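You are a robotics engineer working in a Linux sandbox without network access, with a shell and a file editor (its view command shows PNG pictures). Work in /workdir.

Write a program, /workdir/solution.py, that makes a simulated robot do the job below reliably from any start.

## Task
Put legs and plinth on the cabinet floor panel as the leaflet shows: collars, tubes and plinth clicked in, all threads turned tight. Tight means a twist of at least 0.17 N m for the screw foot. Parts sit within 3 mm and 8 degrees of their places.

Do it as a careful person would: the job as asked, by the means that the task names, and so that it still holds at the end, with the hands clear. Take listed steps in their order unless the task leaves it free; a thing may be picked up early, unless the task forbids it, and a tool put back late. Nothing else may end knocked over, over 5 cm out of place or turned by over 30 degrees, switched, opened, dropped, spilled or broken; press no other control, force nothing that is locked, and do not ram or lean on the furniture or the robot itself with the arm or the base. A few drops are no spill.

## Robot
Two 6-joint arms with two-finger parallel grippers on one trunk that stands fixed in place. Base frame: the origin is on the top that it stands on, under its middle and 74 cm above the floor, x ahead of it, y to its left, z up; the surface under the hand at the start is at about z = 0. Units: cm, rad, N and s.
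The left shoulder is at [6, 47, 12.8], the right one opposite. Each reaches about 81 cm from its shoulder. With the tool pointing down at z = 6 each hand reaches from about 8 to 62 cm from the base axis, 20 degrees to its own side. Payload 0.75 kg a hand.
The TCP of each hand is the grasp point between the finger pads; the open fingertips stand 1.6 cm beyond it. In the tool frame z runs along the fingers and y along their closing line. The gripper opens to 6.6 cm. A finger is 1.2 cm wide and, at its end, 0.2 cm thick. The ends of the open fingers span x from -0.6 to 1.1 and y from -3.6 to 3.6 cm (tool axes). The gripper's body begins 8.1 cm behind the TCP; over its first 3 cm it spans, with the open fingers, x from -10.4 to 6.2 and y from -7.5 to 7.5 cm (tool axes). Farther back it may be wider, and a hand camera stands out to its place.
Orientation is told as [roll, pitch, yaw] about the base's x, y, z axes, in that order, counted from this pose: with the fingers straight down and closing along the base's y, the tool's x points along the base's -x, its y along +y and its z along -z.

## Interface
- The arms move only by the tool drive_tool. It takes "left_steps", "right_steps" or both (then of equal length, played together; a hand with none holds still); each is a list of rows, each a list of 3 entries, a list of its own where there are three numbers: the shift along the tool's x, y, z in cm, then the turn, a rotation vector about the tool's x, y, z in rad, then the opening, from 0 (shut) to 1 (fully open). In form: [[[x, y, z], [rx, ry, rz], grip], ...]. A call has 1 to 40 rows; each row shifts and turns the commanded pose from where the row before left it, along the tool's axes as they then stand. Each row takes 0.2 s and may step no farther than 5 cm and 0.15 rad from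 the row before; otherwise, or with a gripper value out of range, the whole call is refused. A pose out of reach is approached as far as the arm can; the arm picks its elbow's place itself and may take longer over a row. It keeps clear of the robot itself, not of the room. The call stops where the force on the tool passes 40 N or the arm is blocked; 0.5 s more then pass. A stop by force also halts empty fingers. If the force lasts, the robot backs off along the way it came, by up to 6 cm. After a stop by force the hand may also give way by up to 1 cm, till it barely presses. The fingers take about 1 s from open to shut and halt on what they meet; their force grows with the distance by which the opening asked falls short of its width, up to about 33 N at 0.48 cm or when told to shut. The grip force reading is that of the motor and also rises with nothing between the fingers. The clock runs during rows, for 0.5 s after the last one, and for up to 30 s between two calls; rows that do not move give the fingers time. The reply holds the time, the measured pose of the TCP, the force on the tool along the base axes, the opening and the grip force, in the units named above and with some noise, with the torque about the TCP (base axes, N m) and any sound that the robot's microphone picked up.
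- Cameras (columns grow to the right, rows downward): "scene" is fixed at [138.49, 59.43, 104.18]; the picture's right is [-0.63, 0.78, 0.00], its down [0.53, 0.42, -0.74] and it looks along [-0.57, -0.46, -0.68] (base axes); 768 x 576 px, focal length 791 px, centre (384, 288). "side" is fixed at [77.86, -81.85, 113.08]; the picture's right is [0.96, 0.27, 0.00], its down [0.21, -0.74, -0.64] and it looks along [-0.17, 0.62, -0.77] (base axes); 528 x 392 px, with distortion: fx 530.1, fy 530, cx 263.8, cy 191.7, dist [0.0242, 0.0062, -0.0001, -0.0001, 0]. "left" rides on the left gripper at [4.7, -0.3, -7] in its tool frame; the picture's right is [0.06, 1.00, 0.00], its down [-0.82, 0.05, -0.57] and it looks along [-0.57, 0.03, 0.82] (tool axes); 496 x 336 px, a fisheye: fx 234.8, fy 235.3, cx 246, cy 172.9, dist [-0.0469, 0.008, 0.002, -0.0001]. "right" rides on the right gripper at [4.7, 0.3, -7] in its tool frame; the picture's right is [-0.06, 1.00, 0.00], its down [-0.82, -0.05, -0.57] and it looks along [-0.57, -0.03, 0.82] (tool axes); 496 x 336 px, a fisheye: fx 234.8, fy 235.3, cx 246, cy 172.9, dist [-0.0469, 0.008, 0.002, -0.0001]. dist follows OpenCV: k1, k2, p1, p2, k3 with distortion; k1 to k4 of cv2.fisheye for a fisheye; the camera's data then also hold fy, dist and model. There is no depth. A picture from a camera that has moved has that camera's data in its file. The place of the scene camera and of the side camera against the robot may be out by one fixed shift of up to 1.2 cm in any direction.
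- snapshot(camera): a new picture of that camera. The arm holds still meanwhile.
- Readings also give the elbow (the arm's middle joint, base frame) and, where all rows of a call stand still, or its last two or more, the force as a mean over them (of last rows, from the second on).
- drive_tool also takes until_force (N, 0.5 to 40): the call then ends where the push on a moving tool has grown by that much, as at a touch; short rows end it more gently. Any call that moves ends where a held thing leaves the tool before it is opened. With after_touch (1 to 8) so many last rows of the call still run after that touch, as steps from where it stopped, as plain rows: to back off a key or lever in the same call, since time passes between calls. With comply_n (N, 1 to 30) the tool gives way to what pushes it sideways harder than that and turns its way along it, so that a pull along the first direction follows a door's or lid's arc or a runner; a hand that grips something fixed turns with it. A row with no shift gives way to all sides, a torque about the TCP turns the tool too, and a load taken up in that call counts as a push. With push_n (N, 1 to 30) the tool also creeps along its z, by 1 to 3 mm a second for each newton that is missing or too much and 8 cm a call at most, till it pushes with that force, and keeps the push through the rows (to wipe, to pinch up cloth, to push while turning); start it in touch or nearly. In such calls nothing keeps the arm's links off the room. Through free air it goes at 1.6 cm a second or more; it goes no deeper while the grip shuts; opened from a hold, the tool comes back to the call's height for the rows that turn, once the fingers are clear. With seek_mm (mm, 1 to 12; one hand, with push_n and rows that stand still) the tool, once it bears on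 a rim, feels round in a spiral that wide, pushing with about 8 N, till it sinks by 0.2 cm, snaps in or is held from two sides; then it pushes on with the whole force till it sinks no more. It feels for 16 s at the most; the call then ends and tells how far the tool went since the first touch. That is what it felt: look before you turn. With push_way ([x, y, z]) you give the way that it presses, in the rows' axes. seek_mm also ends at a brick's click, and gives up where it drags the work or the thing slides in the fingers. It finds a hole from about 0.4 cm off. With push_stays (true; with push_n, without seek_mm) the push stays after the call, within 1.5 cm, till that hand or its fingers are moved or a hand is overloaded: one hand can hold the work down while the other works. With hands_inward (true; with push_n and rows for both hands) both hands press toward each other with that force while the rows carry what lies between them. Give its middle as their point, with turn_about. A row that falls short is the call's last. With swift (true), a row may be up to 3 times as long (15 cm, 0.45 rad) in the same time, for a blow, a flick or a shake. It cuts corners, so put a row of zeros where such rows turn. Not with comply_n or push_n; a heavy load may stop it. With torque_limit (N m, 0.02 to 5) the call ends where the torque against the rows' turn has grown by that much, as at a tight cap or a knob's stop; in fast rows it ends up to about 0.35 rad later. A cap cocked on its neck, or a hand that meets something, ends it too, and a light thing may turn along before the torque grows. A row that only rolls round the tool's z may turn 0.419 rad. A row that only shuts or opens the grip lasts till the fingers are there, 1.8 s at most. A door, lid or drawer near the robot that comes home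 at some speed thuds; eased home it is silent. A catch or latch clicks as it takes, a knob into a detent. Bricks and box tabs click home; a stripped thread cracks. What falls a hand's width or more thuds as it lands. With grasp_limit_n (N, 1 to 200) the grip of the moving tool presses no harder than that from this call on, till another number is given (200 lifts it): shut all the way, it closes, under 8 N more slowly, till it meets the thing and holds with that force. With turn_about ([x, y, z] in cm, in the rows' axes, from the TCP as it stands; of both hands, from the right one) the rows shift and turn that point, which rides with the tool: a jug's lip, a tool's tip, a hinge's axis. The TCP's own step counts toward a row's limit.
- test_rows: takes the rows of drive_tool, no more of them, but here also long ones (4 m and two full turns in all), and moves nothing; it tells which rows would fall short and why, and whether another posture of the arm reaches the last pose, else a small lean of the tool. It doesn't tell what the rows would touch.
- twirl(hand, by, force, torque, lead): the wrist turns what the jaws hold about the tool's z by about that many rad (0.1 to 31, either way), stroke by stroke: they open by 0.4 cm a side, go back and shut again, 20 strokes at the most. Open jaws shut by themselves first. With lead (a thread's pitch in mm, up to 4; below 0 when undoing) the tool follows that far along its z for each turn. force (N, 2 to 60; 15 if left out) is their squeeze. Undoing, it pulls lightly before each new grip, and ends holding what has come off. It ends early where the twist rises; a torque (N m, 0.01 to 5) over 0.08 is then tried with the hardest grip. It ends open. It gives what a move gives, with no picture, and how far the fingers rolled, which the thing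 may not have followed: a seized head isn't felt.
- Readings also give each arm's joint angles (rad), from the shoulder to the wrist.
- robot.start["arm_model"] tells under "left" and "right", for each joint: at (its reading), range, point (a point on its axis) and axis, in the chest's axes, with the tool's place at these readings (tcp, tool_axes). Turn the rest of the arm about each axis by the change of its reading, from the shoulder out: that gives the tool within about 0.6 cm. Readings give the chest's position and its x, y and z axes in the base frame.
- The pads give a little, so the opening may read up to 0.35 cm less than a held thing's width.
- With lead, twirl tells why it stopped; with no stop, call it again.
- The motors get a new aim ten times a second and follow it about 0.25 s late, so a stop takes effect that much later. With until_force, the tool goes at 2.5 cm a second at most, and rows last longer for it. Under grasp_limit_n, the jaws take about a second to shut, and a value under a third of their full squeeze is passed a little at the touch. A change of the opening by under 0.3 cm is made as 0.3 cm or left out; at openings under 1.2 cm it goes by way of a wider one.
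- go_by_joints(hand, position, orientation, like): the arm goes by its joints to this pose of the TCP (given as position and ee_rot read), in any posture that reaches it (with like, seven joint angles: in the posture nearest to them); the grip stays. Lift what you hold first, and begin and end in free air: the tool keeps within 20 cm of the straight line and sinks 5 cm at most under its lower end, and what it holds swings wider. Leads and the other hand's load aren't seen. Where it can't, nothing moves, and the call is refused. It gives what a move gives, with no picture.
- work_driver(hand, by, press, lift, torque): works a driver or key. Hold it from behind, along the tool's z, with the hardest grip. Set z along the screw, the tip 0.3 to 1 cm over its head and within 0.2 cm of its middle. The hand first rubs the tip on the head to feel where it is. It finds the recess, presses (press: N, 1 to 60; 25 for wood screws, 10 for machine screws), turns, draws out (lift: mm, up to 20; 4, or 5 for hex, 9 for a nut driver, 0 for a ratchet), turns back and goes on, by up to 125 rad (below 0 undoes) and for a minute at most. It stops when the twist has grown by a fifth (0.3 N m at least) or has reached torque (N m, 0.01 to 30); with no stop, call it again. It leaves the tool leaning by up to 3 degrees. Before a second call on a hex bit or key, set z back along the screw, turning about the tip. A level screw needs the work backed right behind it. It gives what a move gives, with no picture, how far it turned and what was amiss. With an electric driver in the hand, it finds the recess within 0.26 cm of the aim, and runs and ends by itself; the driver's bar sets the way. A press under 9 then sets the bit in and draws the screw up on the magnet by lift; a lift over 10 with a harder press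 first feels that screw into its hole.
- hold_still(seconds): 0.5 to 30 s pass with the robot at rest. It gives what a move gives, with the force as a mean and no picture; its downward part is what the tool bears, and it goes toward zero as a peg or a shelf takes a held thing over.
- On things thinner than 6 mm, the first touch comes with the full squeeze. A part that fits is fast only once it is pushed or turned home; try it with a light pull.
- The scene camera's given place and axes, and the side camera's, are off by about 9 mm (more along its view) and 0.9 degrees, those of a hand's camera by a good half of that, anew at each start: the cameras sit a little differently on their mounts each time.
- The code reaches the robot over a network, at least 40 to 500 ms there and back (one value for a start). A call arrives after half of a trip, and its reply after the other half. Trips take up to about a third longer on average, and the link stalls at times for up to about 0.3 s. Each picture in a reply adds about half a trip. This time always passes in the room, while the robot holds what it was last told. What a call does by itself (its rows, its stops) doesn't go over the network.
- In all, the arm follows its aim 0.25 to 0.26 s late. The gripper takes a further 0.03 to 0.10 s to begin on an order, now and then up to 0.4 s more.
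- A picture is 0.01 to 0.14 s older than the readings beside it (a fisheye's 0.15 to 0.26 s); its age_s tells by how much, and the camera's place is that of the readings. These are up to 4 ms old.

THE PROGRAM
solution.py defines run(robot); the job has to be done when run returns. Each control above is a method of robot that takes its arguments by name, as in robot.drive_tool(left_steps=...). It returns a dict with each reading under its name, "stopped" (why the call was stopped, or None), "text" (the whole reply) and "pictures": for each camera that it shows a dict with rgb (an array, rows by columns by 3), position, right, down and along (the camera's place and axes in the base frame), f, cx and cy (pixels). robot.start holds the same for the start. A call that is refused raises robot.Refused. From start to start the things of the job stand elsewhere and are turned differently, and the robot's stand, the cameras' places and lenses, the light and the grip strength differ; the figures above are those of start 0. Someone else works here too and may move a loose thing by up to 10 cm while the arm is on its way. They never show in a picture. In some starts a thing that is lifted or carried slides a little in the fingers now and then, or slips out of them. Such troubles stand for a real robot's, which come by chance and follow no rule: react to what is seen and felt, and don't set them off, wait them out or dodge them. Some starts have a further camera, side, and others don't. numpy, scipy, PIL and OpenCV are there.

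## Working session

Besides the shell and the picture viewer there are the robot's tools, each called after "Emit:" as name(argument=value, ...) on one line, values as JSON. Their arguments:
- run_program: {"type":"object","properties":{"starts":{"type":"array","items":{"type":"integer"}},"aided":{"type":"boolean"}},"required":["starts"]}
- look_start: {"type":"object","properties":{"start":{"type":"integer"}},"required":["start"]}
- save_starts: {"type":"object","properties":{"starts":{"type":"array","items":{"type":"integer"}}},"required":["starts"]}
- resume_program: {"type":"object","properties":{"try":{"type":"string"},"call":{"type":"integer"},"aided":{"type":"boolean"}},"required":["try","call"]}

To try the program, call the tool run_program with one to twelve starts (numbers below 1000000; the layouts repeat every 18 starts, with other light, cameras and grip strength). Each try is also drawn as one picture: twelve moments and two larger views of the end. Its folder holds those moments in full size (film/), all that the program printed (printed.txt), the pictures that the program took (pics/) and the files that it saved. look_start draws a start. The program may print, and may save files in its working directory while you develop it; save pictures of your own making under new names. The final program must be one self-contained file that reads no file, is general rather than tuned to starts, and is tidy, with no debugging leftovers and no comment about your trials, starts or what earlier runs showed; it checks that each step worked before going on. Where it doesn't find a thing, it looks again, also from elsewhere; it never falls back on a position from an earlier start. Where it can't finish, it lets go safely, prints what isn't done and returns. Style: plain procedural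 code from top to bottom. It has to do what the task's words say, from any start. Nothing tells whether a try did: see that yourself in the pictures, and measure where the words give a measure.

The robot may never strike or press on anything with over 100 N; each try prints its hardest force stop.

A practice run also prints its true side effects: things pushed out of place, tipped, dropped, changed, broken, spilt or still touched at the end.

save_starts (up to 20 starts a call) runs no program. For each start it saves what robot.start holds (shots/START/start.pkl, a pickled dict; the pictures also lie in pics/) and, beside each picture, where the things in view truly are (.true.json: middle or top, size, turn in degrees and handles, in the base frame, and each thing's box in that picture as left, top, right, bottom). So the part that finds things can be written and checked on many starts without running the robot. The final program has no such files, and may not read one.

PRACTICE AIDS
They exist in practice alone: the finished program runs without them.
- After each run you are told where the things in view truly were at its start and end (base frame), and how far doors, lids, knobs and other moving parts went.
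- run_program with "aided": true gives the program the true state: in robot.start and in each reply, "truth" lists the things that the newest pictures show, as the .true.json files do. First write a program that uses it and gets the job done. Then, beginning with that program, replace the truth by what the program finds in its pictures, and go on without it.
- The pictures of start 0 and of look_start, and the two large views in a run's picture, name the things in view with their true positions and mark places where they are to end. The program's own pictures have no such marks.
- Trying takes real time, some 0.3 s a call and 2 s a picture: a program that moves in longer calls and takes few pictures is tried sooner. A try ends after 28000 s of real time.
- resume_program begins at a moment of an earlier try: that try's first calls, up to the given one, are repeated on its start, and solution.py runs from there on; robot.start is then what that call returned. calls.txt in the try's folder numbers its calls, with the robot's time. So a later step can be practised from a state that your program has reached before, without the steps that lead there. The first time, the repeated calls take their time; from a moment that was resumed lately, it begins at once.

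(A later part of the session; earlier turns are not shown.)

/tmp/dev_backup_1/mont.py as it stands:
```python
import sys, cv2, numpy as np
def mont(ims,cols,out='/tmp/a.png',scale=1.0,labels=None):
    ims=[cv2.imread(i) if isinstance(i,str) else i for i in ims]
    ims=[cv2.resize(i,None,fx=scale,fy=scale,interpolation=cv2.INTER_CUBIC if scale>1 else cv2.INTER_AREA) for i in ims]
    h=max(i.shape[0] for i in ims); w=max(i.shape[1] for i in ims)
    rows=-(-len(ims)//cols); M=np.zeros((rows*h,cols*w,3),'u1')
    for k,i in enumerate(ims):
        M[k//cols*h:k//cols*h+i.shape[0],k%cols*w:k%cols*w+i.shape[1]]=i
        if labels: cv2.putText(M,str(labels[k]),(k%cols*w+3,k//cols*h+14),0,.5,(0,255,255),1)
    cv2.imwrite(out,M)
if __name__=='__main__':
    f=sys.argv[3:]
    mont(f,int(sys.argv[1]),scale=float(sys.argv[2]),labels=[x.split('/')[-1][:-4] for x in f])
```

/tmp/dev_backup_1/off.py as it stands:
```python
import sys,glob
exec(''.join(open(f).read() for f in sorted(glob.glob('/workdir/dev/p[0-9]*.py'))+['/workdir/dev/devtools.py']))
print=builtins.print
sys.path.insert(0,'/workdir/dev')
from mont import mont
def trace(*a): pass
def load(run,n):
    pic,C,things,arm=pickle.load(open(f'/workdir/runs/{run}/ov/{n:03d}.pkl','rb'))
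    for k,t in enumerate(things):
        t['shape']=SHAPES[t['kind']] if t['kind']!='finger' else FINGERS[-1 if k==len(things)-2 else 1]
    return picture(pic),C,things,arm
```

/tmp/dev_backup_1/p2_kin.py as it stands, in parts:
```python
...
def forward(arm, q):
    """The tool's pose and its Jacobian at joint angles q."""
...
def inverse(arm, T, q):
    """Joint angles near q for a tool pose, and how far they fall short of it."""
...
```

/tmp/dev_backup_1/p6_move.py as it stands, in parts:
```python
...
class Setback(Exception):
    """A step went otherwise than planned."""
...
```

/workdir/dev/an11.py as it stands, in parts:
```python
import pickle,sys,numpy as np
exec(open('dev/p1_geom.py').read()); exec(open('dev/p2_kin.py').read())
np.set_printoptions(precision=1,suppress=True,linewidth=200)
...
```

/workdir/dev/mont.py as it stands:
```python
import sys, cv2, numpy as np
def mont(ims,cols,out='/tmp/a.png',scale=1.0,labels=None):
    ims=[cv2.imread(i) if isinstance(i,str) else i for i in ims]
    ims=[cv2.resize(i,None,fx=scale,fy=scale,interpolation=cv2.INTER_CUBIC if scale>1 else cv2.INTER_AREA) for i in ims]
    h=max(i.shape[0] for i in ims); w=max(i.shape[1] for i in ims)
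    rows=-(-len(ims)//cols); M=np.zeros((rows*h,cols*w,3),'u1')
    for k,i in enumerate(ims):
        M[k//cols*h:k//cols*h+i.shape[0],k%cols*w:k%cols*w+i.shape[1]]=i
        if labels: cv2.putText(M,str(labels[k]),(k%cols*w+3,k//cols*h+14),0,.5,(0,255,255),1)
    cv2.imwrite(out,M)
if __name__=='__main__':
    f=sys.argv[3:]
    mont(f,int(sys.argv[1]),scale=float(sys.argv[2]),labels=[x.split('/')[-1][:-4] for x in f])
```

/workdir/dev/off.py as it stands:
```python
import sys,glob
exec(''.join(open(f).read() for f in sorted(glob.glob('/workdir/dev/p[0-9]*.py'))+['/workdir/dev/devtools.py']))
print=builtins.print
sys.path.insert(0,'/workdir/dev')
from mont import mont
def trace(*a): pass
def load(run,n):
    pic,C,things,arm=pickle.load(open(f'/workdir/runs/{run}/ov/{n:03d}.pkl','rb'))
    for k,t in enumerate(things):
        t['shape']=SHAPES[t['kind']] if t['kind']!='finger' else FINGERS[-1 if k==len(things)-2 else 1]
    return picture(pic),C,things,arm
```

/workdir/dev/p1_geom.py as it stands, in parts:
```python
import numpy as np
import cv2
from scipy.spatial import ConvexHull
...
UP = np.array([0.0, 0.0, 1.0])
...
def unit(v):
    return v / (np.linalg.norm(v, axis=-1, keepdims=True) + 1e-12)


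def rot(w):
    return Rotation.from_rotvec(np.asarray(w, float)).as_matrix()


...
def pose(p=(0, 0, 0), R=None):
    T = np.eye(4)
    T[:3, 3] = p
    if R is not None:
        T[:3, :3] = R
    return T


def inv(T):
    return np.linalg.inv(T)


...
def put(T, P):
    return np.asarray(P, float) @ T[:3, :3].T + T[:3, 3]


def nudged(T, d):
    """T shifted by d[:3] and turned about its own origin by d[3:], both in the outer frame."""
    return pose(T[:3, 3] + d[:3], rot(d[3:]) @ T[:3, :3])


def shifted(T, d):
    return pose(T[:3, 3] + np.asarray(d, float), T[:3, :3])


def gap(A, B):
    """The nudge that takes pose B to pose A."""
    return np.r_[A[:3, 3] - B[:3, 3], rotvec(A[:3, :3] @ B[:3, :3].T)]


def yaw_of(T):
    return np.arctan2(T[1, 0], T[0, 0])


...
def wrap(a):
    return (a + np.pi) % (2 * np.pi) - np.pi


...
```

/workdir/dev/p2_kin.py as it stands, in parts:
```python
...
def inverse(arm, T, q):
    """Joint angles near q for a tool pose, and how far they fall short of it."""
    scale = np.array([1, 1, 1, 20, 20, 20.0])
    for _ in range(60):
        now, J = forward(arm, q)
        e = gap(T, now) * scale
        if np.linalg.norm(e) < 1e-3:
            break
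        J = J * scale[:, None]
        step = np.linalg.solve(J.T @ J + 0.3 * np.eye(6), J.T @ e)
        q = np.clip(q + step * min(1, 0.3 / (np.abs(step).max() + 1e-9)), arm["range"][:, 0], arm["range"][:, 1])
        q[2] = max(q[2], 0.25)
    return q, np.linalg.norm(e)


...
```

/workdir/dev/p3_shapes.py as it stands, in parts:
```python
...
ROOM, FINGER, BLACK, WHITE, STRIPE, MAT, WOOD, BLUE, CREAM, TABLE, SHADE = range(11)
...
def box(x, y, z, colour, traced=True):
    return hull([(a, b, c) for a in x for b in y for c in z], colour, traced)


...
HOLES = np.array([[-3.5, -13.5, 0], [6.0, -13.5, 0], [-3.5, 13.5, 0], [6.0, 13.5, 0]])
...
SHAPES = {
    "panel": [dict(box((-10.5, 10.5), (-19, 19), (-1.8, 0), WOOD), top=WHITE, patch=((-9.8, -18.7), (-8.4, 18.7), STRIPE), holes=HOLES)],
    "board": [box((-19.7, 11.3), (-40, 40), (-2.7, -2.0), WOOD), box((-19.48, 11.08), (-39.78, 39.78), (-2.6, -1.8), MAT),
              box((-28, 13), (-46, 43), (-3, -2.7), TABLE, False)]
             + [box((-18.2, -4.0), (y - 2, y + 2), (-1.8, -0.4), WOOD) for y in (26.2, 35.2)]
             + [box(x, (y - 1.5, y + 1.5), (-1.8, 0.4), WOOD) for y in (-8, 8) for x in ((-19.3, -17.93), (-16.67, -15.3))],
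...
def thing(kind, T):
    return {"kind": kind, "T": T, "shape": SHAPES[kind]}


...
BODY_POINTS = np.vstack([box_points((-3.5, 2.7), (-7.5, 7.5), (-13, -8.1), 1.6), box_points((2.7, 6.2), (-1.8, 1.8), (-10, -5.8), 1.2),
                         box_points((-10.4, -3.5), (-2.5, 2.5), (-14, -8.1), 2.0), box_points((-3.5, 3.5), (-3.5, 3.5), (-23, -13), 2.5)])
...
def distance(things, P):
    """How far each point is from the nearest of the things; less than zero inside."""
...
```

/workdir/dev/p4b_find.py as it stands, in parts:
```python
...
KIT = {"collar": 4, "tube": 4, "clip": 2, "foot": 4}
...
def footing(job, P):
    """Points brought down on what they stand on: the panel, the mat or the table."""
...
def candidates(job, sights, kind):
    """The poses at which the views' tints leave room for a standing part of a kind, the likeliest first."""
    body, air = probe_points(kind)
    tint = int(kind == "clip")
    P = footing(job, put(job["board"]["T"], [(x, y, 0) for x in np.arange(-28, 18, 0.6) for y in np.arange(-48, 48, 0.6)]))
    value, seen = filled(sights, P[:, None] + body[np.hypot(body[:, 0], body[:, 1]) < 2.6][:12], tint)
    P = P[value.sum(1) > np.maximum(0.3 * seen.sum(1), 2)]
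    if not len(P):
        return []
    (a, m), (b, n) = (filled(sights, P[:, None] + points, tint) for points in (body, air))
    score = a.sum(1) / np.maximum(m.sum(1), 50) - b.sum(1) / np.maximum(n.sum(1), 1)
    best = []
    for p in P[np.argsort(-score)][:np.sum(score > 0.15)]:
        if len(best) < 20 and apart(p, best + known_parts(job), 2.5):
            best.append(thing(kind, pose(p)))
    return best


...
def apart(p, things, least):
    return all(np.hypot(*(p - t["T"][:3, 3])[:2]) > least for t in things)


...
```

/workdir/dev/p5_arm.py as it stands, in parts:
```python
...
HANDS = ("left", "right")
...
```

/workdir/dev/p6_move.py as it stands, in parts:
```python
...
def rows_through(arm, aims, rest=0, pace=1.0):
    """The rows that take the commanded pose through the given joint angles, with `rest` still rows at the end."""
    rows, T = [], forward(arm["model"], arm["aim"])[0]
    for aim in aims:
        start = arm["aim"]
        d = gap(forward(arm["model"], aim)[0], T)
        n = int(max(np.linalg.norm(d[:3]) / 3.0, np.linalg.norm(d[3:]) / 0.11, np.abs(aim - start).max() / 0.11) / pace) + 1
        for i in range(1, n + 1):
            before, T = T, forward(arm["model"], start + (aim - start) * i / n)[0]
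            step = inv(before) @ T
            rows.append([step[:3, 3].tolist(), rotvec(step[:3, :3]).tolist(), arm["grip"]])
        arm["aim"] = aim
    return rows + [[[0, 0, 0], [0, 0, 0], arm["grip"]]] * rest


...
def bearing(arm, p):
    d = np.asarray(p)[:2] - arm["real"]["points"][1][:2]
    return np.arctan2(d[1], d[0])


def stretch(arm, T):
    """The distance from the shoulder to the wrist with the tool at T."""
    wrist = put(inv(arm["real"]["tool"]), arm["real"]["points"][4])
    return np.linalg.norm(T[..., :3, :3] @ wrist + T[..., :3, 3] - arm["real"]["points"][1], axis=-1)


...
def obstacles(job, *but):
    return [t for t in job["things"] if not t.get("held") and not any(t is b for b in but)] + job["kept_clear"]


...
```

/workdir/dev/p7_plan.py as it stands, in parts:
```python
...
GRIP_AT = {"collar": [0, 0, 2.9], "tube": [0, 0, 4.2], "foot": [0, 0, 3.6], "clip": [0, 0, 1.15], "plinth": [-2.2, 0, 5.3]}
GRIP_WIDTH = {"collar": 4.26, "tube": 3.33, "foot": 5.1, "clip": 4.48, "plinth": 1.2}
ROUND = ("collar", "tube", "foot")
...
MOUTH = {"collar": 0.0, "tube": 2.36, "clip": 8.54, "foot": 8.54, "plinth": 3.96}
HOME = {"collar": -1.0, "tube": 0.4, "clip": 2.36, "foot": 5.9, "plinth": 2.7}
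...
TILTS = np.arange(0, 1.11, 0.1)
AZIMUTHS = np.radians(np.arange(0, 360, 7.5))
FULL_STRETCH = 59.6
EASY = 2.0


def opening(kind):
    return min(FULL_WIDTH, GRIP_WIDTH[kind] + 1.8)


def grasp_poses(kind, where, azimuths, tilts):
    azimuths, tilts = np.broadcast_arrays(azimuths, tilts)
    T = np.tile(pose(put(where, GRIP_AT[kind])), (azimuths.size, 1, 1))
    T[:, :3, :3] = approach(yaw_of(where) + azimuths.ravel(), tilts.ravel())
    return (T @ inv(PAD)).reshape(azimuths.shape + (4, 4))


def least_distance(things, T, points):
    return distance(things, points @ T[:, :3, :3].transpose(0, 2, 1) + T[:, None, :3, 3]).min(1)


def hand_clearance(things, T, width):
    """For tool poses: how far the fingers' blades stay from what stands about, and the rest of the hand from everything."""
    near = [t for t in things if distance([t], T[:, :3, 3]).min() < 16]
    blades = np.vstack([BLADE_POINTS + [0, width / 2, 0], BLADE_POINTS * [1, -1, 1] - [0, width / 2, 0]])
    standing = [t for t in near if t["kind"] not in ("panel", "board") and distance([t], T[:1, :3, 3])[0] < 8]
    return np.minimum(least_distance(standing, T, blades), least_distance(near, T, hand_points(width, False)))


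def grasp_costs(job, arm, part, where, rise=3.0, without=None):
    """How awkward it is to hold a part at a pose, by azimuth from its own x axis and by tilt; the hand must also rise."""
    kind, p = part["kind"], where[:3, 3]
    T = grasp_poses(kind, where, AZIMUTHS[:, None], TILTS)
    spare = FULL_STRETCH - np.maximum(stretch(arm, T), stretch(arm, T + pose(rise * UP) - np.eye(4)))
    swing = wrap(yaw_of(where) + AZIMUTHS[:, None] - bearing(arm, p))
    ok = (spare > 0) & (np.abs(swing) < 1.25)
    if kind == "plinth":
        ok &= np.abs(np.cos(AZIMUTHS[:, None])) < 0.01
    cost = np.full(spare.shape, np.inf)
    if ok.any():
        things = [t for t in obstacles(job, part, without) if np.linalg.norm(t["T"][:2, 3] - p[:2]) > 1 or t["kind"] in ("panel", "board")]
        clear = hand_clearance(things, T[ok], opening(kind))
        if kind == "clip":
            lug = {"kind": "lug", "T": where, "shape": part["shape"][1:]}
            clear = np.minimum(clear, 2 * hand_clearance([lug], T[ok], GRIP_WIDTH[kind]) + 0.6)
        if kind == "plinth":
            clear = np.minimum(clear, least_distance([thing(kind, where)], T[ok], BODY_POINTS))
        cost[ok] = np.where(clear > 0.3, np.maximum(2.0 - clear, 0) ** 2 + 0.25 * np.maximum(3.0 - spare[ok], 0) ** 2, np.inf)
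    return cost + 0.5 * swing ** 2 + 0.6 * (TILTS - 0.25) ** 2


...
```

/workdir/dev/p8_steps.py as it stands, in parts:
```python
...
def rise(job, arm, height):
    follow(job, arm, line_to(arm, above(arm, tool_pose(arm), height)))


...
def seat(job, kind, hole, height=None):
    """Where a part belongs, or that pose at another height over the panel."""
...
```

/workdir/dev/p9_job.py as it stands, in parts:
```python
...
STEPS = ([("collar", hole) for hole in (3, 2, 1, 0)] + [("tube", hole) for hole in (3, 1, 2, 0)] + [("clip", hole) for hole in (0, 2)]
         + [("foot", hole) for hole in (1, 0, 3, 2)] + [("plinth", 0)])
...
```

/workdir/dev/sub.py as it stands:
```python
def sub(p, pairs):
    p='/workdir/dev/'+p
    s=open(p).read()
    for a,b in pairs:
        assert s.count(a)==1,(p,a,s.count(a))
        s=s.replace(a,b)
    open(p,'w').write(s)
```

View /tmp/a.png

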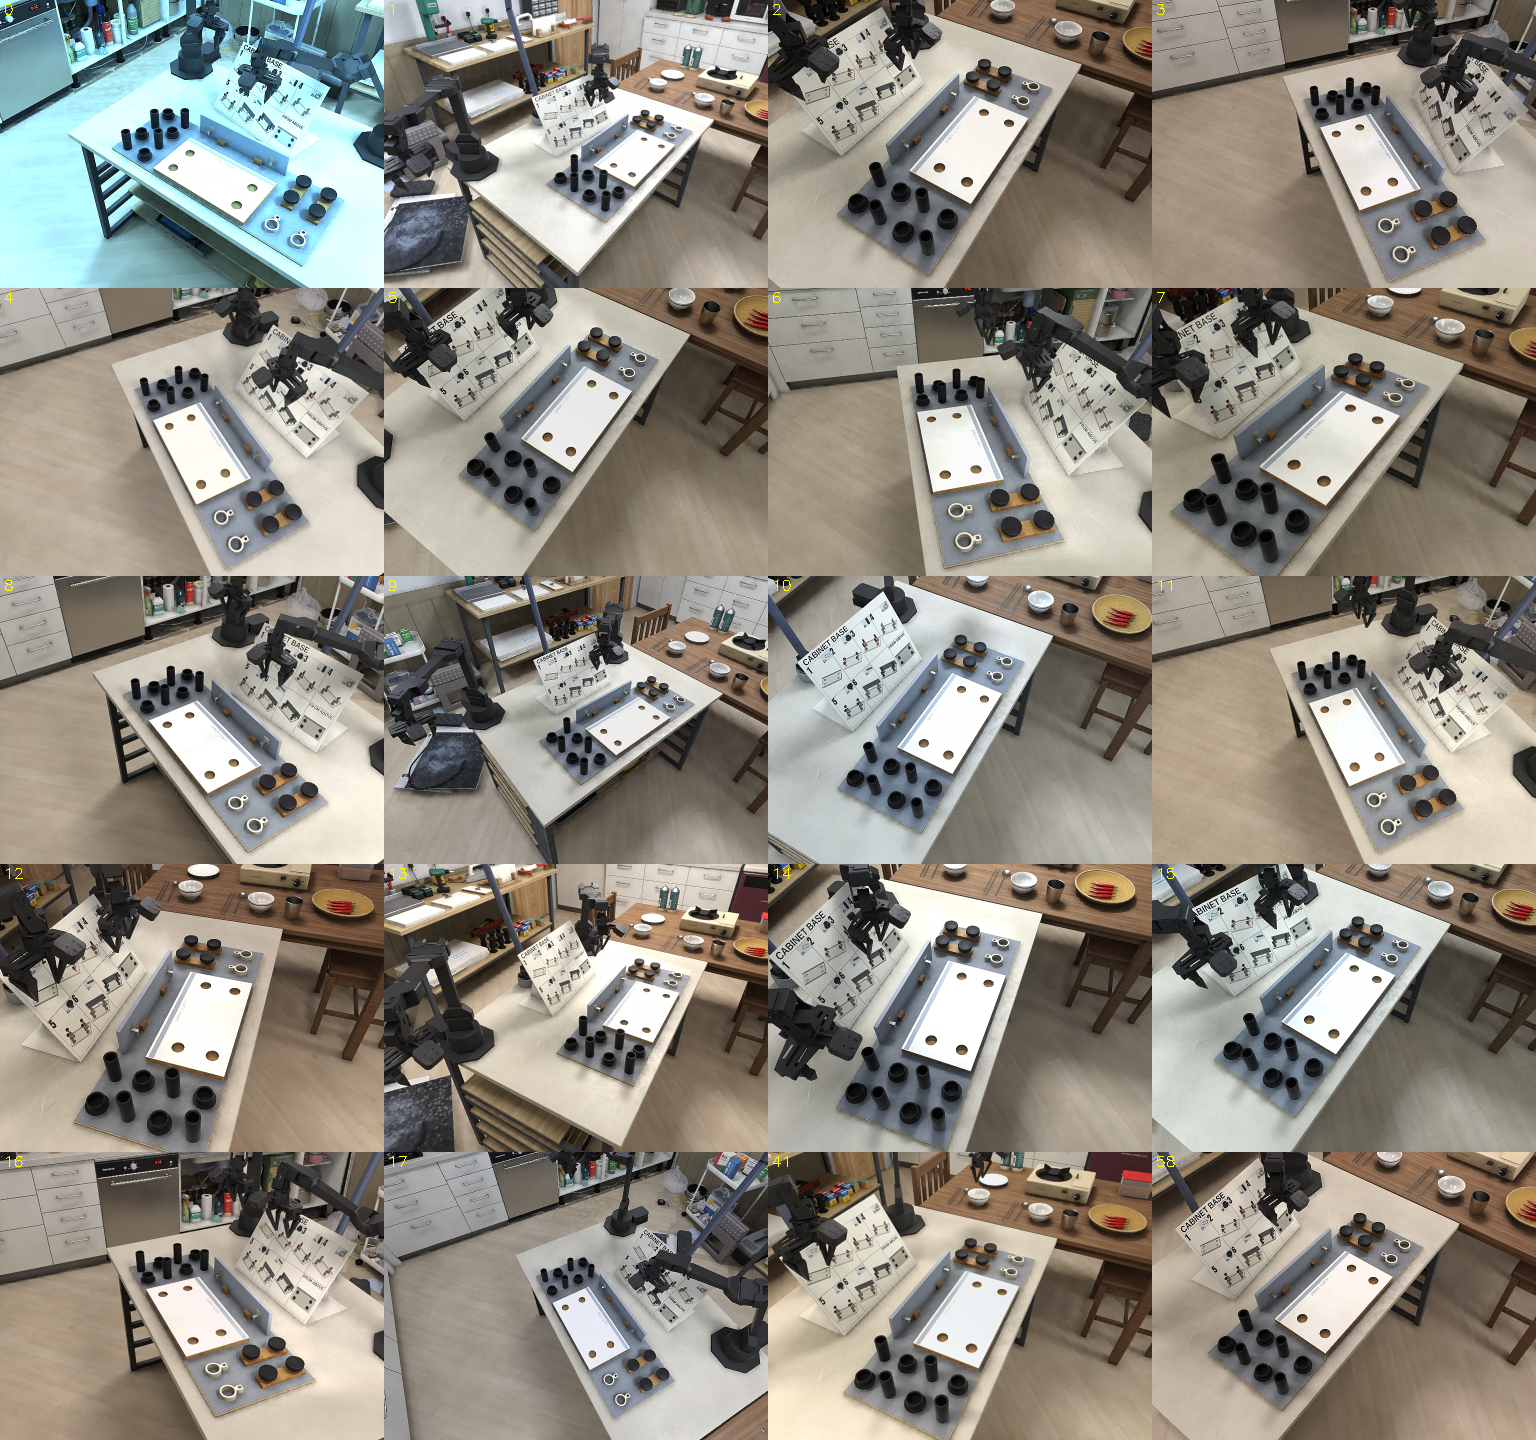

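```bash
cd /workdir/dev; cp -r /workdir/dev /tmp/dev_backup_2; python3 - <<'EOF'
from sub import sub
s=open('p7_plan.py').read()
head=s[:s.index('def grasp_costs')]
head=head.replace("EASY = 2.0\n","# What one more carry weighs against an awkward grip.\nDETOUR = 1.8\n")
tail='''def grasp_costs(job, arm, part, where, rise=3.0, without=()):
    """How awkward it is to hold a part at a pose, by azimuth from its own x axis and by tilt; the hand must also rise."""
    kind, p = part["kind"], where[:3, 3]
    T = grasp_poses(kind, where, AZIMUTHS[:, None], TILTS)
    spare = FULL_STRETCH - np.maximum(stretch(arm, T), stretch(arm, T + pose(rise * UP) - np.eye(4)))
    swing, bent = wrap(yaw_of(where) + AZIMUTHS[:, None] - bearing(arm, p)), wrist_bend(arm, T)
    ok = (spare > 0) & (np.abs(swing) < 1.25) & (bent > 0.22)
    if kind == "plinth":
        ok &= np.abs(np.cos(AZIMUTHS[:, None])) < 0.01
    cost = np.full(spare.shape, np.inf)
    if ok.any():
        things = [t for t in obstacles(job, part, *without) if "hole" not in t or np.linalg.norm(t["T"][:2, 3] - p[:2]) > 1]
        clear = hand_clearance(things, T[ok], opening(kind))
        if kind == "clip":
            lug = {"kind": "lug", "T": where, "shape": part["shape"][1:]}
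            clear = np.minimum(clear, 2 * hand_clearance([lug], T[ok], GRIP_WIDTH[kind]) + 0.6)
        if kind == "plinth":
            clear = np.minimum(clear, least_distance([thing(kind, where)], T[ok], BODY_POINTS))
        cost[ok] = np.where(clear > 0.3, np.maximum(2.0 - clear, 0) ** 2 + 0.25 * np.maximum(3.0 - spare[ok], 0) ** 2, np.inf)
    return cost + 0.5 * swing ** 2 + 0.6 * (TILTS - 0.25) ** 2 + 15 * np.maximum(0.45 - bent, 0) ** 2


def both_hands(job, part, where, **options):
    return np.array([grasp_costs(job, job["arms"][hand], part, where, **options) for hand in HANDS])


def by_grip(kind, costs):
    """Costs by what stays the same during a carry: the hand, the tilt and, unless the part is round, the azimuth."""
    return costs.min(-2, keepdims=True) if kind in ROUND else costs


def cheapest_carry(job, part, here, goal, there):
    """The best way to take a part to a pose, given the costs of holding it where it is and there."""
    total = here + by_grip(part["kind"], there)
    h, i, k = np.unravel_index(total.argmin(), total.shape)
    j = there[h, :, k].argmin() if part["kind"] in ROUND else i
    return {"arm": job["arms"][HANDS[h]], "part": part, "goal": goal, "cost": total.min(),
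            "tilt": TILTS[k], "from": AZIMUTHS[i], "to": AZIMUTHS[j]}


def loose_parts(job, kind=None):
    return [t for t in job["things"] if t["kind"] in GRIP_AT and kind in (None, t["kind"]) and "hole" not in t]


def free_spots(job, part, points):
    """The poses, at those of the points, where a part can stand apart from the others."""
    P = footing(job, points)
    others = [dict(t, shape=t["shape"][3:]) if t is job["board"] else t for t in obstacles(job, part, job["panel"])]
    free = np.min([distance(others, P + h * UP) for h in (0.5, 3.5)], 0) > 4.5
    return [pose(p, part["T"][:3, :3]) for p in P[free]]


def spots_on_panel(job, part):
    points = np.array([(x, y, 0) for x in np.arange(-7.5, 6, 2.0) for y in np.arange(-9, 6.1, 2.0)])
    return free_spots(job, part, put(job["panel"]["T"], points[np.linalg.norm(points[:, None] - HOLES, axis=2).min(1) > 5]))


def spots_aside(job, part):
    """Free poses on the mat beside the panel, and on the table beside the board."""
    points = [(x, side * y, 0) for x in np.arange(-16, 9, 4.0) for y in (26, 31, 36.5, 44.5) for side in (-1, 1)]
    return free_spots(job, part, put(job["board"]["T"], points))


def relays(job, part, at_goal):
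    """Stops on the panel where a part can change hands or be gripped anew, each with its costs up to the goal."""
    stops = []
    for spot in spots_on_panel(job, part):
        at_spot = both_hands(job, part, spot)
        for steps in [0] if part["kind"] in ROUND else range(len(AZIMUTHS)):
            costs = np.roll(at_spot, -steps, 1)
            stops.append((nudged(spot, np.r_[0, 0, 0, UP * steps * AZIMUTHS[1]]), costs + DETOUR + (costs + by_grip(part["kind"], at_goal)).min()))
    return stops


def plan_clearing(job, parts, onward, to_beat):
    """The carry that takes a neighbour out of the way of one of the parts, if that brings the whole cost under `to_beat`."""
    options = []
    for count in (1, 2):
        for part in parts:
            near = [t for t in loose_parts(job) if t["kind"] in KIT and t is not part and not apart(t["T"][:3, 3], [part], 14)]
            for others in itertools.combinations(near, count):
                after = (both_hands(job, part, part["T"], without=others) + onward).min() + count * DETOUR
                if after < to_beat:
                    costs = [both_hands(job, other, other["T"]).min() for other in others]
                    options.append((after + min(costs), part, others, others[np.argmin(costs)]))
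        if np.isfinite(min([to_beat] + [option[0] for option in options])):
            break
    cost, part, others, other = min(options, key=lambda option: option[0], default=(np.inf, None, None, None))
    if not cost < to_beat:
        return None
    source, here, carries = other["T"], both_hands(job, other, other["T"]), []
    for spot in spots_aside(job, other):
        there = both_hands(job, other, spot)
        carry = cheapest_carry(job, other, here, spot, there)
        if carry["cost"] < to_beat:
            other["T"] = spot
            carry["cost"] += (both_hands(job, part, part["T"], without=[t for t in others if t is not other]) + onward).min()
            carry["cost"] += 0.3 * sum(min((both_hands(job, t, t["T"]) + onward).min(), 8) for t in parts if t is not part)
            carry["cost"] += 0.3 * np.minimum(there.min((0, 1))[::3], 3).sum()
            other["T"] = source
            carries.append(carry)
    return min((carry for carry in carries if np.isfinite(carry["cost"])), key=lambda carry: carry["cost"], default=None)


def next_carry(job, parts, goal):
    """The next carry on the way of one of the parts to the goal: there, to a stop on the panel, or of a neighbour."""
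    if not parts:
        raise Setback("a part is not to be found")
    kind = parts[0]["kind"]
    at_goal = both_hands(job, parts[0], goal, rise=MOUTH[kind] - HOME[kind] + 1)
    heres = [both_hands(job, part, part["T"]) for part in parts]
    stops = [(goal, at_goal)]
    if (np.array(heres) + by_grip(kind, at_goal)).min() > DETOUR and kind != "plinth":
        stops += relays(job, parts[0], at_goal)
    carry = min((cheapest_carry(job, part, here, *stop) for part, here in zip(parts, heres) for stop in stops), key=lambda c: c["cost"])
    onward = np.min([by_grip(kind, costs) for _, costs in stops], 0)
    if carry["cost"] > onward.min() + DETOUR:
        carry = plan_clearing(job, parts, onward, carry["cost"]) or carry
    if not np.isfinite(carry["cost"]):
        raise Setback(f"no hand can take a {kind} to its place")
    return dict(carry, last=carry["goal"] is goal)
'''
open('p7_plan.py','w').write(head+tail)
sub('p1_geom.py',[("import numpy as np\n","import itertools\n\nimport numpy as np\n")])
sub('p6_move.py',[('''def stretch(arm, T):
    """The distance from the shoulder to the wrist with the tool at T."""
    wrist = put(inv(arm["real"]["tool"]), arm["real"]["points"][4])
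    return np.linalg.norm(T[..., :3, :3] @ wrist + T[..., :3, 3] - arm["real"]["points"][1], axis=-1)
''','''def to_wrist(arm, T):
    """The way from the shoulder to the wrist with the tool at T."""
    wrist = put(inv(arm["real"]["tool"]), arm["real"]["points"][4])
    return T[..., :3, :3] @ wrist + T[..., :3, 3] - arm["real"]["points"][1]


def stretch(arm, T):
    return np.linalg.norm(to_wrist(arm, T), axis=-1)


def wrist_bend(arm, T):
    """How far the wrist stays from straight, where it could not turn freely, while the tool comes down to T."""
    w, z = to_wrist(arm, T), T[..., :3, 2]
    links = np.linalg.norm(np.diff(arm["real"]["points"][[1, 2, 4]], axis=0), axis=1).sum()
    out = unit(w * [1, 1, 0])
    slope = np.arcsin(unit(w)[..., 2]) - np.arccos(np.minimum(stretch(arm, T) / links, 1))
    pitch = (z * out).sum(-1) * np.sin(slope) - z[..., 2] * np.cos(slope)
    return np.hypot(np.cross(out, z)[..., 2], np.maximum(pitch, 0)) * (pitch > -0.2)
'''),
('''        start = arm["aim"]
        d = gap(forward(arm["model"], aim)[0], T)
        n = int(max(np.linalg.norm(d[:3]) / 3.0, np.linalg.norm(d[3:]) / 0.11, np.abs(aim - start).max() / 0.11) / pace) + 1
''','''        start = arm["aim"]
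        rates = np.array([forward(arm["model"], q)[1] @ (aim - start) for q in np.linspace(start, aim, 5)])
        shift, turn = np.linalg.norm(rates.reshape(-1, 2, 3), axis=2).max(0)
        n = int(max(shift / 3.2, turn / 0.11, np.abs(aim - start).max() / 0.11) / pace) + 1
''')])
sub('p2_kin.py',[('''        q = np.clip(q + step * min(1, 0.3 / (np.abs(step).max() + 1e-9)), arm["range"][:, 0], arm["range"][:, 1])
        q[2] = max(q[2], 0.25)
''','''        q = np.clip(q + step * min(1, 0.3 / (np.abs(step).max() + 1e-9)), arm["range"][:, 0], arm["range"][:, 1])
        q[[2, 4]] = np.maximum(q[[2, 4]], [0.25, 0.05])
''')])
sub('p3_shapes.py',[("box((-28, 13), (-46, 43), (-3, -2.7), TABLE, False)","box((-28, 13), (-55, 55), (-3, -2.7), TABLE, False)")])
sub('p4b_find.py',[("np.arange(-48, 48, 0.6)","np.arange(-55, 55, 0.6)")])
EOF
cat > t1.py <<'EOF'
# offline planner test: t1.py run [seed ...]; random moves of the target when a seed is given
from off import *
run=sys.argv[1]
def play_job(seed,verbose):
    job=pickle.load(open(f'/workdir/runs/{run}/cp_before_collar3.pkl','rb'))
    for t in job["things"]: t["shape"] = SHAPES[t["kind"]]
    K=job['panel']['T']; rng=np.random.default_rng(seed); n=0; when=rng.integers(0,22) if seed else -1; worst=0
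    for kind,hi in STEPS:
        goal=K@pose(HOLES[hi]+HOME[kind]*UP) if kind!='plinth' else K@pose([-6.9,0,2.7])
        for i in range(8):
            t=time.time()
            try: p=next_carry(job,loose_parts(job,kind),goal)
            except Setback as e: print('seed',seed,'FAIL',kind,hi,e,[(t['kind'],t['T'][:2,3]) for t in loose_parts(job)]); return
            part=p['part']
            if n==when and part['kind']!='plinth':
                for _ in range(200):
                    a=rng.uniform(0,7); q=part['T'][:3,3]+rng.uniform(3,10)*np.array([np.cos(a),np.sin(a),0]); q=footing(job,q[None])[0]
                    others=[dict(t, shape=t["shape"][3:]) if t is job["board"] else t for t in obstacles(job, part, job["panel"])]
                    ring_=footing(job,q+np.array([(2,0,0),(-2,0,0),(0,2,0),(0,-2,0.)]))
                    if abs(q[2]-part['T'][2,3])<.1 and np.ptp(ring_[:,2])<.1 and min(distance(others,q[None]+h*UP)[0] for h in (.5,3))>3.2:
                        print('  seed',seed,'moved',part['kind'],part['T'][:2,3],q[:2]); part['T']=pose(q,rot(UP*rng.uniform(-.3,.3))@part['T'][:3,:3]); break
                when=-1; continue
            arm=p['arm']; T=grasp_poses(part['kind'],part['T'],p['from'],p['tilt']); q0=inverse(arm['real'],T,arm['q'])
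            T=grasp_poses(part['kind'],p['goal'],p['to'],p['tilt']); q1=inverse(arm['real'],T,q0[0])
            if verbose or max(q0[1],q1[1])>.1: print(kind,hi,f'{time.time()-t:.1f}s',arm['hand'],part['kind'],part['T'][:2,3],'->',p['goal'][:2,3],f"yaw {yaw_of(p['goal']):.2f} cost {p['cost']:.1f} tilt {p['tilt']:.1f} wrist {q0[0][3:]} {q1[0][3:]} {q0[1]:.1f} {q1[1]:.1f}")
            part['T']=shifted(p['goal'],np.r_[rng.normal(0,.15,2),0]*(not p['last'])); n+=1
            if p['last']: worst=max(worst,p['cost']); break
        else: print('seed',seed,'LOOP',kind,hi); return
        part['hole']=hi
    print('seed',seed,'carries',n,'worst',round(worst,1))
for s in sys.argv[2:] or [0]: play_job(int(s),int(s)==0 or len(sys.argv)==3)
EOF
python3 t1.py 021_start0 0 & python3 t1.py 021_start15 0 > /tmp/b.txt; wait; cat /tmp/b.txt
```

```text
collar 3 6.5s right collar [ 44.85 -28.68] -> [56.63  1.37] yaw 0.00 cost 2.4 tilt 0.7 wrist [ 1.22  0.46 -1.65] [0.07 0.65 0.01] 0.0 0.0
collar 3 0.6s left collar [56.64  1.35] -> [65.96 19.95] yaw 0.01 cost 0.2 tilt 0.7 wrist [ 0.02  0.65 -0.12] [-0.12  0.54  0.08] 0.0 0.0
collar 2 12.7s right tube [ 52.2  -28.61] -> [ 60.5  -38.08] yaw 0.00 cost 6.2 tilt 0.2 wrist [0.04 0.94 0.03] [0.03 1.05 0.08] 0.0 0.0
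collar 2 5.1s right collar [ 60.   -28.68] -> [52.64 -0.67] yaw 0.00 cost 2.4 tilt 0.5 wrist [-0.02  0.58  0.16] [ 0.13  0.89 -0.15] 0.0 0.0
collar 2 0.5s left collar [52.84 -0.53] -> [56.46 19.87] yaw 0.01 cost 0.5 tilt 0.6 wrist [-0.05  0.79 -0.01] [-0.02  0.49 -0.05] 0.0 0.0
collar 1 4.4s right collar [ 52.27 -19.61] -> [66.2  -7.05] yaw 0.01 cost 2.2 tilt 0.8 wrist [ 1.04  0.9  -1.75] [ 0.18  0.53 -0.14] 0.0 0.0
collar 0 7.9s right tube [ 59.92 -19.68] -> [ 56.42 -30.12] yaw 0.00 cost 0.4 tilt 0.3 wrist [ 0.06  1.05 -0.02] [0.01 0.86 0.12] 0.0 0.0
collar 0 0.2s right collar [ 68.02 -19.46] -> [56.7  -7.13] yaw 0.01 cost 0.2 tilt 0.6 wrist [-0.23  0.78  0.53] [0.04 0.62 0.05] 0.0 0.0
tube 3 4.9s right tube [ 60.42 -38.02] -> [52.63  1.33] yaw 0.00 cost 2.1 tilt 0.6 wrist [ 0.44  0.46 -0.57] [ 0.15  0.78 -0.14] 0.0 0.0
tube 3 0.5s left tube [52.54  1.28] -> [65.96 19.95] yaw 0.01 cost 0.2 tilt 0.6 wrist [ 0.09  0.78 -0.26] [-0.08  0.8   0.05] 0.0 0.0
tube 1 0.4s right tube [ 44.16 -19.83] -> [66.2  -7.05] yaw 0.01 cost 0.6 tilt 0.9 wrist [ 1.73  0.5  -2.1 ] [ 0.52  0.48 -0.55] 0.0 0.0
tube 2 4.7s right tube [ 56.07 -30.15] -> [52.63  1.33] yaw 0.00 cost 2.1 tilt 0.6 wrist [ 0.41  0.43 -0.51] [ 0.15  0.78 -0.14] 0.0 0.0
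tube 2 0.4s left tube [52.53  1.38] -> [56.46 19.87] yaw 0.01 cost 0.2 tilt 0.6 wrist [ 0.09  0.78 -0.26] [-0.03  0.56 -0.05] 0.0 0.0
tube 0 0.1s right tube [ 67.8  -28.61] -> [56.7  -7.13] yaw 0.01 cost 0.1 tilt 0.5 wrist [0.02 0.82 0.08] [0.04 0.87 0.06] 0.0 0.0
clip 0 6.2s left clip [65.11 32.72] -> [56.61  3.37] yaw 0.00 cost 4.1 tilt 0.6 wrist [ 0.32  0.58 -0.62] [-0.23  0.79  0.3 ] 0.0 0.0
clip 0 0.3s right clip [56.54  3.4 ] -> [56.7  -7.13] yaw 0.01 cost 1.6 tilt 0.8 wrist [-0.54  0.67  0.88] [-0.58  0.42  0.87] 0.0 0.0
clip 2 0.3s left clip [65.02 41.72] -> [56.46 19.87] yaw 0.01 cost 0.0 tilt 0.3 wrist [ 0.03  1.   -0.24] [-0.13  1.06  0.28] 0.0 0.0
foot 1 7.8s left foot [44.32 41.68] -> [56.59  5.37] yaw 0.00 cost 3.1 tilt 0.6 wrist [-0.89  0.44  1.27] [-0.08  0.76  0.04] 0.0 0.0
foot 1 0.7s right foot [56.62  5.42] -> [66.2  -7.05] yaw 0.01 cost 1.0 tilt 0.9 wrist [-0.54  0.53  0.79] [ 0.2   0.53 -0.15] 0.0 0.0
foot 0 5.7s left foot [53.02 41.61] -> [56.7  -7.13] yaw 0.01 cost 1.8 tilt 1.1 wrist [ 1.54  0.96 -2.4 ] [ 3.05  0.05 -3.05] 0.0 9.4
foot 3 0.4s left foot [44.41 32.53] -> [65.96 19.95] yaw 0.01 cost 0.5 tilt 0.7 wrist [ 1.1   0.52 -1.75] [-0.1   0.74  0.06] 0.0 0.0
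foot 2 0.3s left foot [52.97 32.61] -> [56.46 19.87] yaw 0.01 cost 0.0 tilt 0.3 wrist [-0.06  0.81  0.03] [-0.03  1.21 -0.05] 0.0 0.0
plinth 0 0.0s left plinth [44.94  5.87] -> [53.18  6.34] yaw 0.01 cost 1.2 tilt 0.5 wrist [ 0.41  0.98 -1.08] [ 0.39  1.25 -1.07] 0.0 0.0
seed 0 carries 23 worst 2.2
collar 3 6.0s right collar [ 43.54 -29.59] -> [51.88 -1.57] yaw 0.00 cost 2.4 tilt 0.5 wrist [ 0.46  0.47 -0.94] [ 0.05  0.92 -0.27] 0.0 0.0
collar 3 0.6s left collar [51.9  -1.59] -> [65.3  18.98] yaw 0.00 cost 0.4 tilt 0.6 wrist [ 0.18  0.8  -0.19] [0.03 0.72 0.07] 0.0 0.0
collar 2 5.4s right collar [ 59.23 -29.59] -> [55.86  4.45] yaw 0.00 cost 4.2 tilt 1.0 wrist [ 1.    1.35 -2.02] [ 0.88  0.54 -1.21] 0.0 0.0
collar 2 0.5s left collar [55.78  4.5 ] -> [55.8  18.95] yaw 0.00 cost 0.1 tilt 0.6 wrist [0.03 0.74 0.07] [ 0.1   0.49 -0.05] 0.0 0.0
collar 1 9.0s right tube [ 59.2  -20.54] -> [ 59.5  -39.07] yaw -0.00 cost 2.4 tilt 0.3 wrist [-0.03  1.08 -0.14] [-0.06  0.9  -0.04] 0.0 0.0
collar 1 0.2s right collar [ 66.99 -20.55] -> [65.41 -8.02] yaw 0.00 cost 0.6 tilt 0.8 wrist [-0.76  0.6   0.94] [-0.14  0.56  0.06] 0.0 0.0
collar 0 8.7s right tube [ 43.47 -20.46] -> [ 43.48 -31.12] yaw 0.00 cost 0.4 tilt 0.3 wrist [-0.03  0.77 -0.12] [-0.05  0.69 -0.05] 0.0 0.0
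collar 0 0.3s right collar [ 51.34 -20.55] -> [55.91 -8.05] yaw 0.00 cost 0.2 tilt 0.5 wrist [-0.52  0.7   0.89] [-0.05  0.83 -0.06] 0.0 0.0
tube 3 4.4s right tube [ 67.13 -29.58] -> [51.87  0.43] yaw -0.00 cost 2.1 tilt 0.6 wrist [-0.07  0.66 -0.03] [ 0.06  0.81 -0.26] 0.0 0.0
tube 3 0.4s left tube [51.79  0.38] -> [65.3  18.98] yaw 0.00 cost 0.2 tilt 0.6 wrist [ 0.2   0.78 -0.23] [0.03 0.79 0.07] 0.0 0.0
tube 1 0.3s right tube [ 43.13 -31.15] -> [65.41 -8.02] yaw 0.00 cost 0.6 tilt 0.9 wrist [ 1.85  0.52 -2.42] [ 0.42  0.51 -0.66] 0.0 0.0
tube 2 4.3s right tube [ 59.4  -39.26] -> [51.87  0.43] yaw -0.00 cost 2.2 tilt 0.6 wrist [ 0.37  0.47 -0.7 ] [ 0.06  0.81 -0.26] 0.0 0.0
tube 2 0.4s left tube [51.77  0.48] -> [55.8  18.95] yaw 0.00 cost 0.2 tilt 0.6 wrist [ 0.2   0.77 -0.23] [ 0.09  0.56 -0.05] 0.0 0.0
tube 0 0.2s right tube [ 51.41 -29.6 ] -> [55.91 -8.05] yaw 0.00 cost 0.1 tilt 0.5 wrist [-0.01  0.5  -0.13] [-0.05  0.9  -0.06] 0.0 0.0
clip 0 6.2s left clip [64.55 31.67] -> [55.87  2.45] yaw 0.00 cost 4.4 tilt 0.6 wrist [ 0.43  0.57 -0.59] [-0.12  0.78  0.33] 0.0 0.0
clip 0 5.5s right clip [55.8   2.48] -> [55.91 -8.05] yaw 0.00 cost 2.0 tilt 0.8 wrist [-0.61  0.7   0.73] [-0.67  0.45  0.75] 0.0 0.0
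clip 2 0.3s left clip [64.53 40.7 ] -> [55.8  18.95] yaw 0.00 cost 0.0 tilt 0.3 wrist [ 0.13  1.   -0.21] [-0.02  1.06  0.3 ] 0.0 0.0
foot 1 7.7s left foot [43.78 40.6 ] -> [55.86  4.45] yaw -0.00 cost 3.4 tilt 0.6 wrist [ 0.9   0.4  -1.23] [0.03 0.76 0.07] 0.0 0.0
foot 1 0.7s right foot [55.89  4.5 ] -> [65.41 -8.02] yaw 0.00 cost 1.3 tilt 0.9 wrist [-0.61  0.56  0.65] [ 0.11  0.56 -0.26] 0.0 0.0
foot 0 0.6s left foot [52.54 40.66] -> [55.91 -8.05] yaw 0.00 cost 1.7 tilt 1.1 wrist [ 1.64  0.96 -2.37] [ 3.05  0.05 -3.05] 0.0 9.9
foot 3 0.4s left foot [44.04 31.63] -> [65.3  18.98] yaw 0.00 cost 0.4 tilt 0.7 wrist [ 1.2   0.53 -1.71] [0.02 0.74 0.07] 0.0 0.0
foot 2 0.3s left foot [52.53 31.64] -> [55.8  18.95] yaw 0.00 cost 0.0 tilt 0.3 wrist [0.05 0.81 0.05] [ 0.08  1.21 -0.03] 0.0 0.0
plinth 0 0.0s left plinth [44.24  5.49] -> [52.45  5.43] yaw 0.00 cost 1.1 tilt 0.5 wrist [ 0.53  0.98 -1.07] [ 0.5   1.24 -1.05] 0.0 0.0
seed 0 carries 23 worst 2.0
```

```bash
cd /workdir/dev; cat > t14.py <<'EOF'
from off import *
job=pickle.load(open(f'/workdir/runs/021_start10/cp_before_clip0.pkl','rb'))
for t in job["things"]: t["shape"] = SHAPES[t["kind"]]
K=job['panel']['T']; part=loose_parts(job,'clip')[0]
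goal=seat(job,'clip',0)
g=both_hands(job,part,goal,rise=7.2)
np.set_printoptions(precision=1,linewidth=200)
for h in (0,1):
    print(HANDS[h])
    for i in range(48):
        if np.isfinite(g[h,i]).any(): print(f'{wrap(AZIMUTHS[i]):5.2f}',g[h,i])
for s in spots_on_panel(job,part):
    c=both_hands(job,part,s); print(put(inv(K),s[:3,3])[:2],c[0].min(0)[4:],c[1].min(0)[4:])
EOF
python3 t14.py
```

```text
left
-0.52 [inf inf inf inf inf inf inf inf inf inf  4. inf]
right
 0.00 [inf inf inf inf inf 1.6 0.4 0.5 1.2 1.8 2.3 inf]
 0.13 [inf inf inf inf inf 0.8 0.2 0.5 1.4 2.1 2.9 inf]
 0.26 [inf inf inf inf 2.1 0.3 0.2 0.4 1.2 1.8 2.5 inf]
 0.39 [inf inf inf inf 1.6 0.1 0.1 0.2 0.7 1.4 inf inf]
 0.52 [inf inf inf inf 1.3 0.1 0.2 0.4 1.1 inf inf inf]
 0.65 [inf inf inf inf 1.5 0.4 1.  1.7 2.2 inf inf inf]
 0.79 [inf inf inf inf 2.8 1.8 1.9 2.  inf inf inf inf]
 0.92 [inf inf inf inf 3.4 2.6 2.7 2.9 3.1 inf inf inf]
-0.39 [inf inf inf inf inf inf inf inf 2.6 2.  3.6 inf]
-0.26 [inf inf inf inf inf inf inf 1.5 1.1 1.3 3.  inf]
-0.13 [inf inf inf inf inf inf 1.2 0.5 0.8 1.3 2.4 inf]
[-7.5 -7. ] [inf 3.1 inf inf inf inf inf inf] [inf inf inf inf inf inf inf inf]
[-7.5 -5. ] [2.2 2.6 inf inf inf inf inf inf] [3.9 2.8 inf inf inf inf inf inf]
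[-7.5 -3. ] [1.1 2.6 inf inf inf inf inf inf] [inf 3.9 inf inf inf inf inf inf]
[-7.5 -1. ] [1.  2.6 inf inf 5.4 inf inf inf] [inf inf inf inf inf inf inf inf]
[-7.5  1. ] [1.  2.6 inf inf inf inf inf inf] [inf inf inf inf inf inf inf inf]
[-7.5  3. ] [1.  2.6 inf inf inf inf inf inf] [inf inf inf inf inf inf inf inf]
[-7.5  5. ] [1.1 2.6 inf inf inf inf inf inf] [inf inf inf inf inf inf inf inf]
[-5.5 -5. ] [inf 0.9 1.5 inf inf inf inf inf] [inf 3.9 2.4 inf inf inf inf inf]
[-5.5 -3. ] [1.4 0.2 1.5 inf inf inf inf inf] [inf inf 3.4 inf inf inf inf inf]
[-5.5 -1. ] [0.3 0.1 1.5 inf inf inf inf inf] [inf inf inf inf inf inf inf inf]
[-5.5  1. ] [0.  0.1 1.5 inf inf inf inf inf] [inf inf inf inf inf inf inf inf]
[-5.5  3. ] [0.1 0.4 1.5 inf inf inf inf inf] [inf inf inf inf inf inf inf inf]
[-5.5  5. ] [0.4 0.6 1.5 inf inf inf inf inf] [inf inf inf inf inf inf inf inf]
[-3.5 -5. ] [inf 2.5 0.6 0.2 1.1 inf inf inf] [inf inf inf 2.1 1.5 3.2 inf inf]
[-3.5 -3. ] [inf 0.8 0.1 0.2 1.1 inf inf inf] [inf inf inf 3.2 1.4 inf inf inf]
[-3.5 -1. ] [1.4 0.1 0.1 0.2 1.1 inf inf inf] [inf inf inf 3.5 2.5 inf inf inf]
[-3.5  1. ] [0.4 0.1 0.1 0.2 1.1 inf inf inf] [inf inf inf inf 3.8 inf inf inf]
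[-3.5  3. ] [0.4 0.2 0.2 0.3 1.  inf inf inf] [inf inf inf inf inf inf inf inf]
[-3.5  5. ] [0.9 0.8 0.6 0.8 1.1 inf inf inf] [inf inf inf inf inf inf inf inf]
[-1.5 -5. ] [inf inf 1.9 0.5 0.5 2.2 inf inf] [inf inf inf inf 3.5 2.8 inf inf]
[-1.5 -3. ] [inf 2.6 0.6 0.2 0.5 2.2 inf inf] [inf inf inf inf inf 2.9 inf inf]
[-1.5 -1. ] [inf 0.9 0.1 0.2 0.5 2.2 inf inf] [inf inf inf inf 3.9 2.5 inf inf]
[-1.5  1. ] [1.9 0.4 0.2 0.2 0.5 2.2 inf inf] [inf inf inf inf inf 3.8 inf inf]
[-1.5  3. ] [2.  0.7 0.3 0.3 0.6 2.3 inf inf] [inf inf inf inf inf inf inf inf]
[-1.5  5. ] [2.1 0.9 0.7 0.8 0.8 2.2 inf inf] [inf inf inf inf inf inf inf inf]
[ 0.5 -7. ] [inf inf inf inf 2.4 2.2 inf inf] [inf inf inf inf inf inf inf inf]
[ 0.5 -5. ] [inf inf inf 1.6 0.7 2.2 inf inf] [inf inf inf inf inf inf inf inf]
[ 0.5 -3. ] [inf inf 2.  0.6 0.5 2.2 inf inf] [inf inf inf inf inf inf inf inf]
[ 0.5 -1. ] [inf inf 0.7 0.2 0.5 2.2 inf inf] [inf inf inf inf inf inf inf inf]
[0.5 1. ] [inf 1.4 0.4 0.2 0.5 2.2 inf inf] [inf inf inf inf inf inf inf inf]
[0.5 3. ] [2.4 1.  1.  0.4 0.6 2.3 inf inf] [inf inf inf inf inf inf inf inf]
[0.5 5. ] [2.2 4.  2.  1.1 0.8 2.4 inf inf] [inf inf inf inf inf inf inf inf]
[ 2.5 -7. ] [inf inf inf inf 4.  2.9 inf inf] [inf inf inf inf inf inf inf inf]
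[ 2.5 -5. ] [inf inf inf inf 1.8 2.2 inf inf] [inf inf inf inf inf inf inf inf]
[ 2.5 -3. ] [inf inf inf 1.7 0.7 2.2 inf inf] [inf inf inf inf inf inf inf inf]
[ 2.5 -1. ] [inf inf 2.3 0.7 0.5 2.2 inf inf] [inf inf inf inf inf inf inf inf]
[2.5 1. ] [inf inf 1.  0.8 0.5 2.2 inf inf] [inf inf inf inf inf inf inf inf]
[2.5 3. ] [inf 1.6 1.  1.2 0.8 2.3 inf inf] [inf inf inf inf inf inf inf inf]
[2.5 5. ] [inf 1.8 inf 2.8 2.1 2.6 inf inf] [inf inf inf inf inf inf inf inf]
[ 4.5 -5. ] [inf inf inf inf inf 2.9 inf inf] [inf inf inf inf inf inf inf inf]
[ 4.5 -3. ] [inf inf inf inf 2.  2.2 inf inf] [inf inf inf inf inf inf inf inf]
[ 4.5 -1. ] [inf inf inf 2.  0.8 2.2 inf inf] [inf inf inf inf inf inf inf inf]
[4.5 1. ] [inf inf inf 0.9 1.2 2.2 inf inf] [inf inf inf inf inf inf inf inf]
[4.5 3. ] [inf inf 1.6 0.8 1.4 2.3 inf inf] [inf inf inf inf inf inf inf inf]
[4.5 5. ] [inf inf 1.7 inf inf 3.6 inf inf] [inf inf inf inf inf inf inf inf]
```

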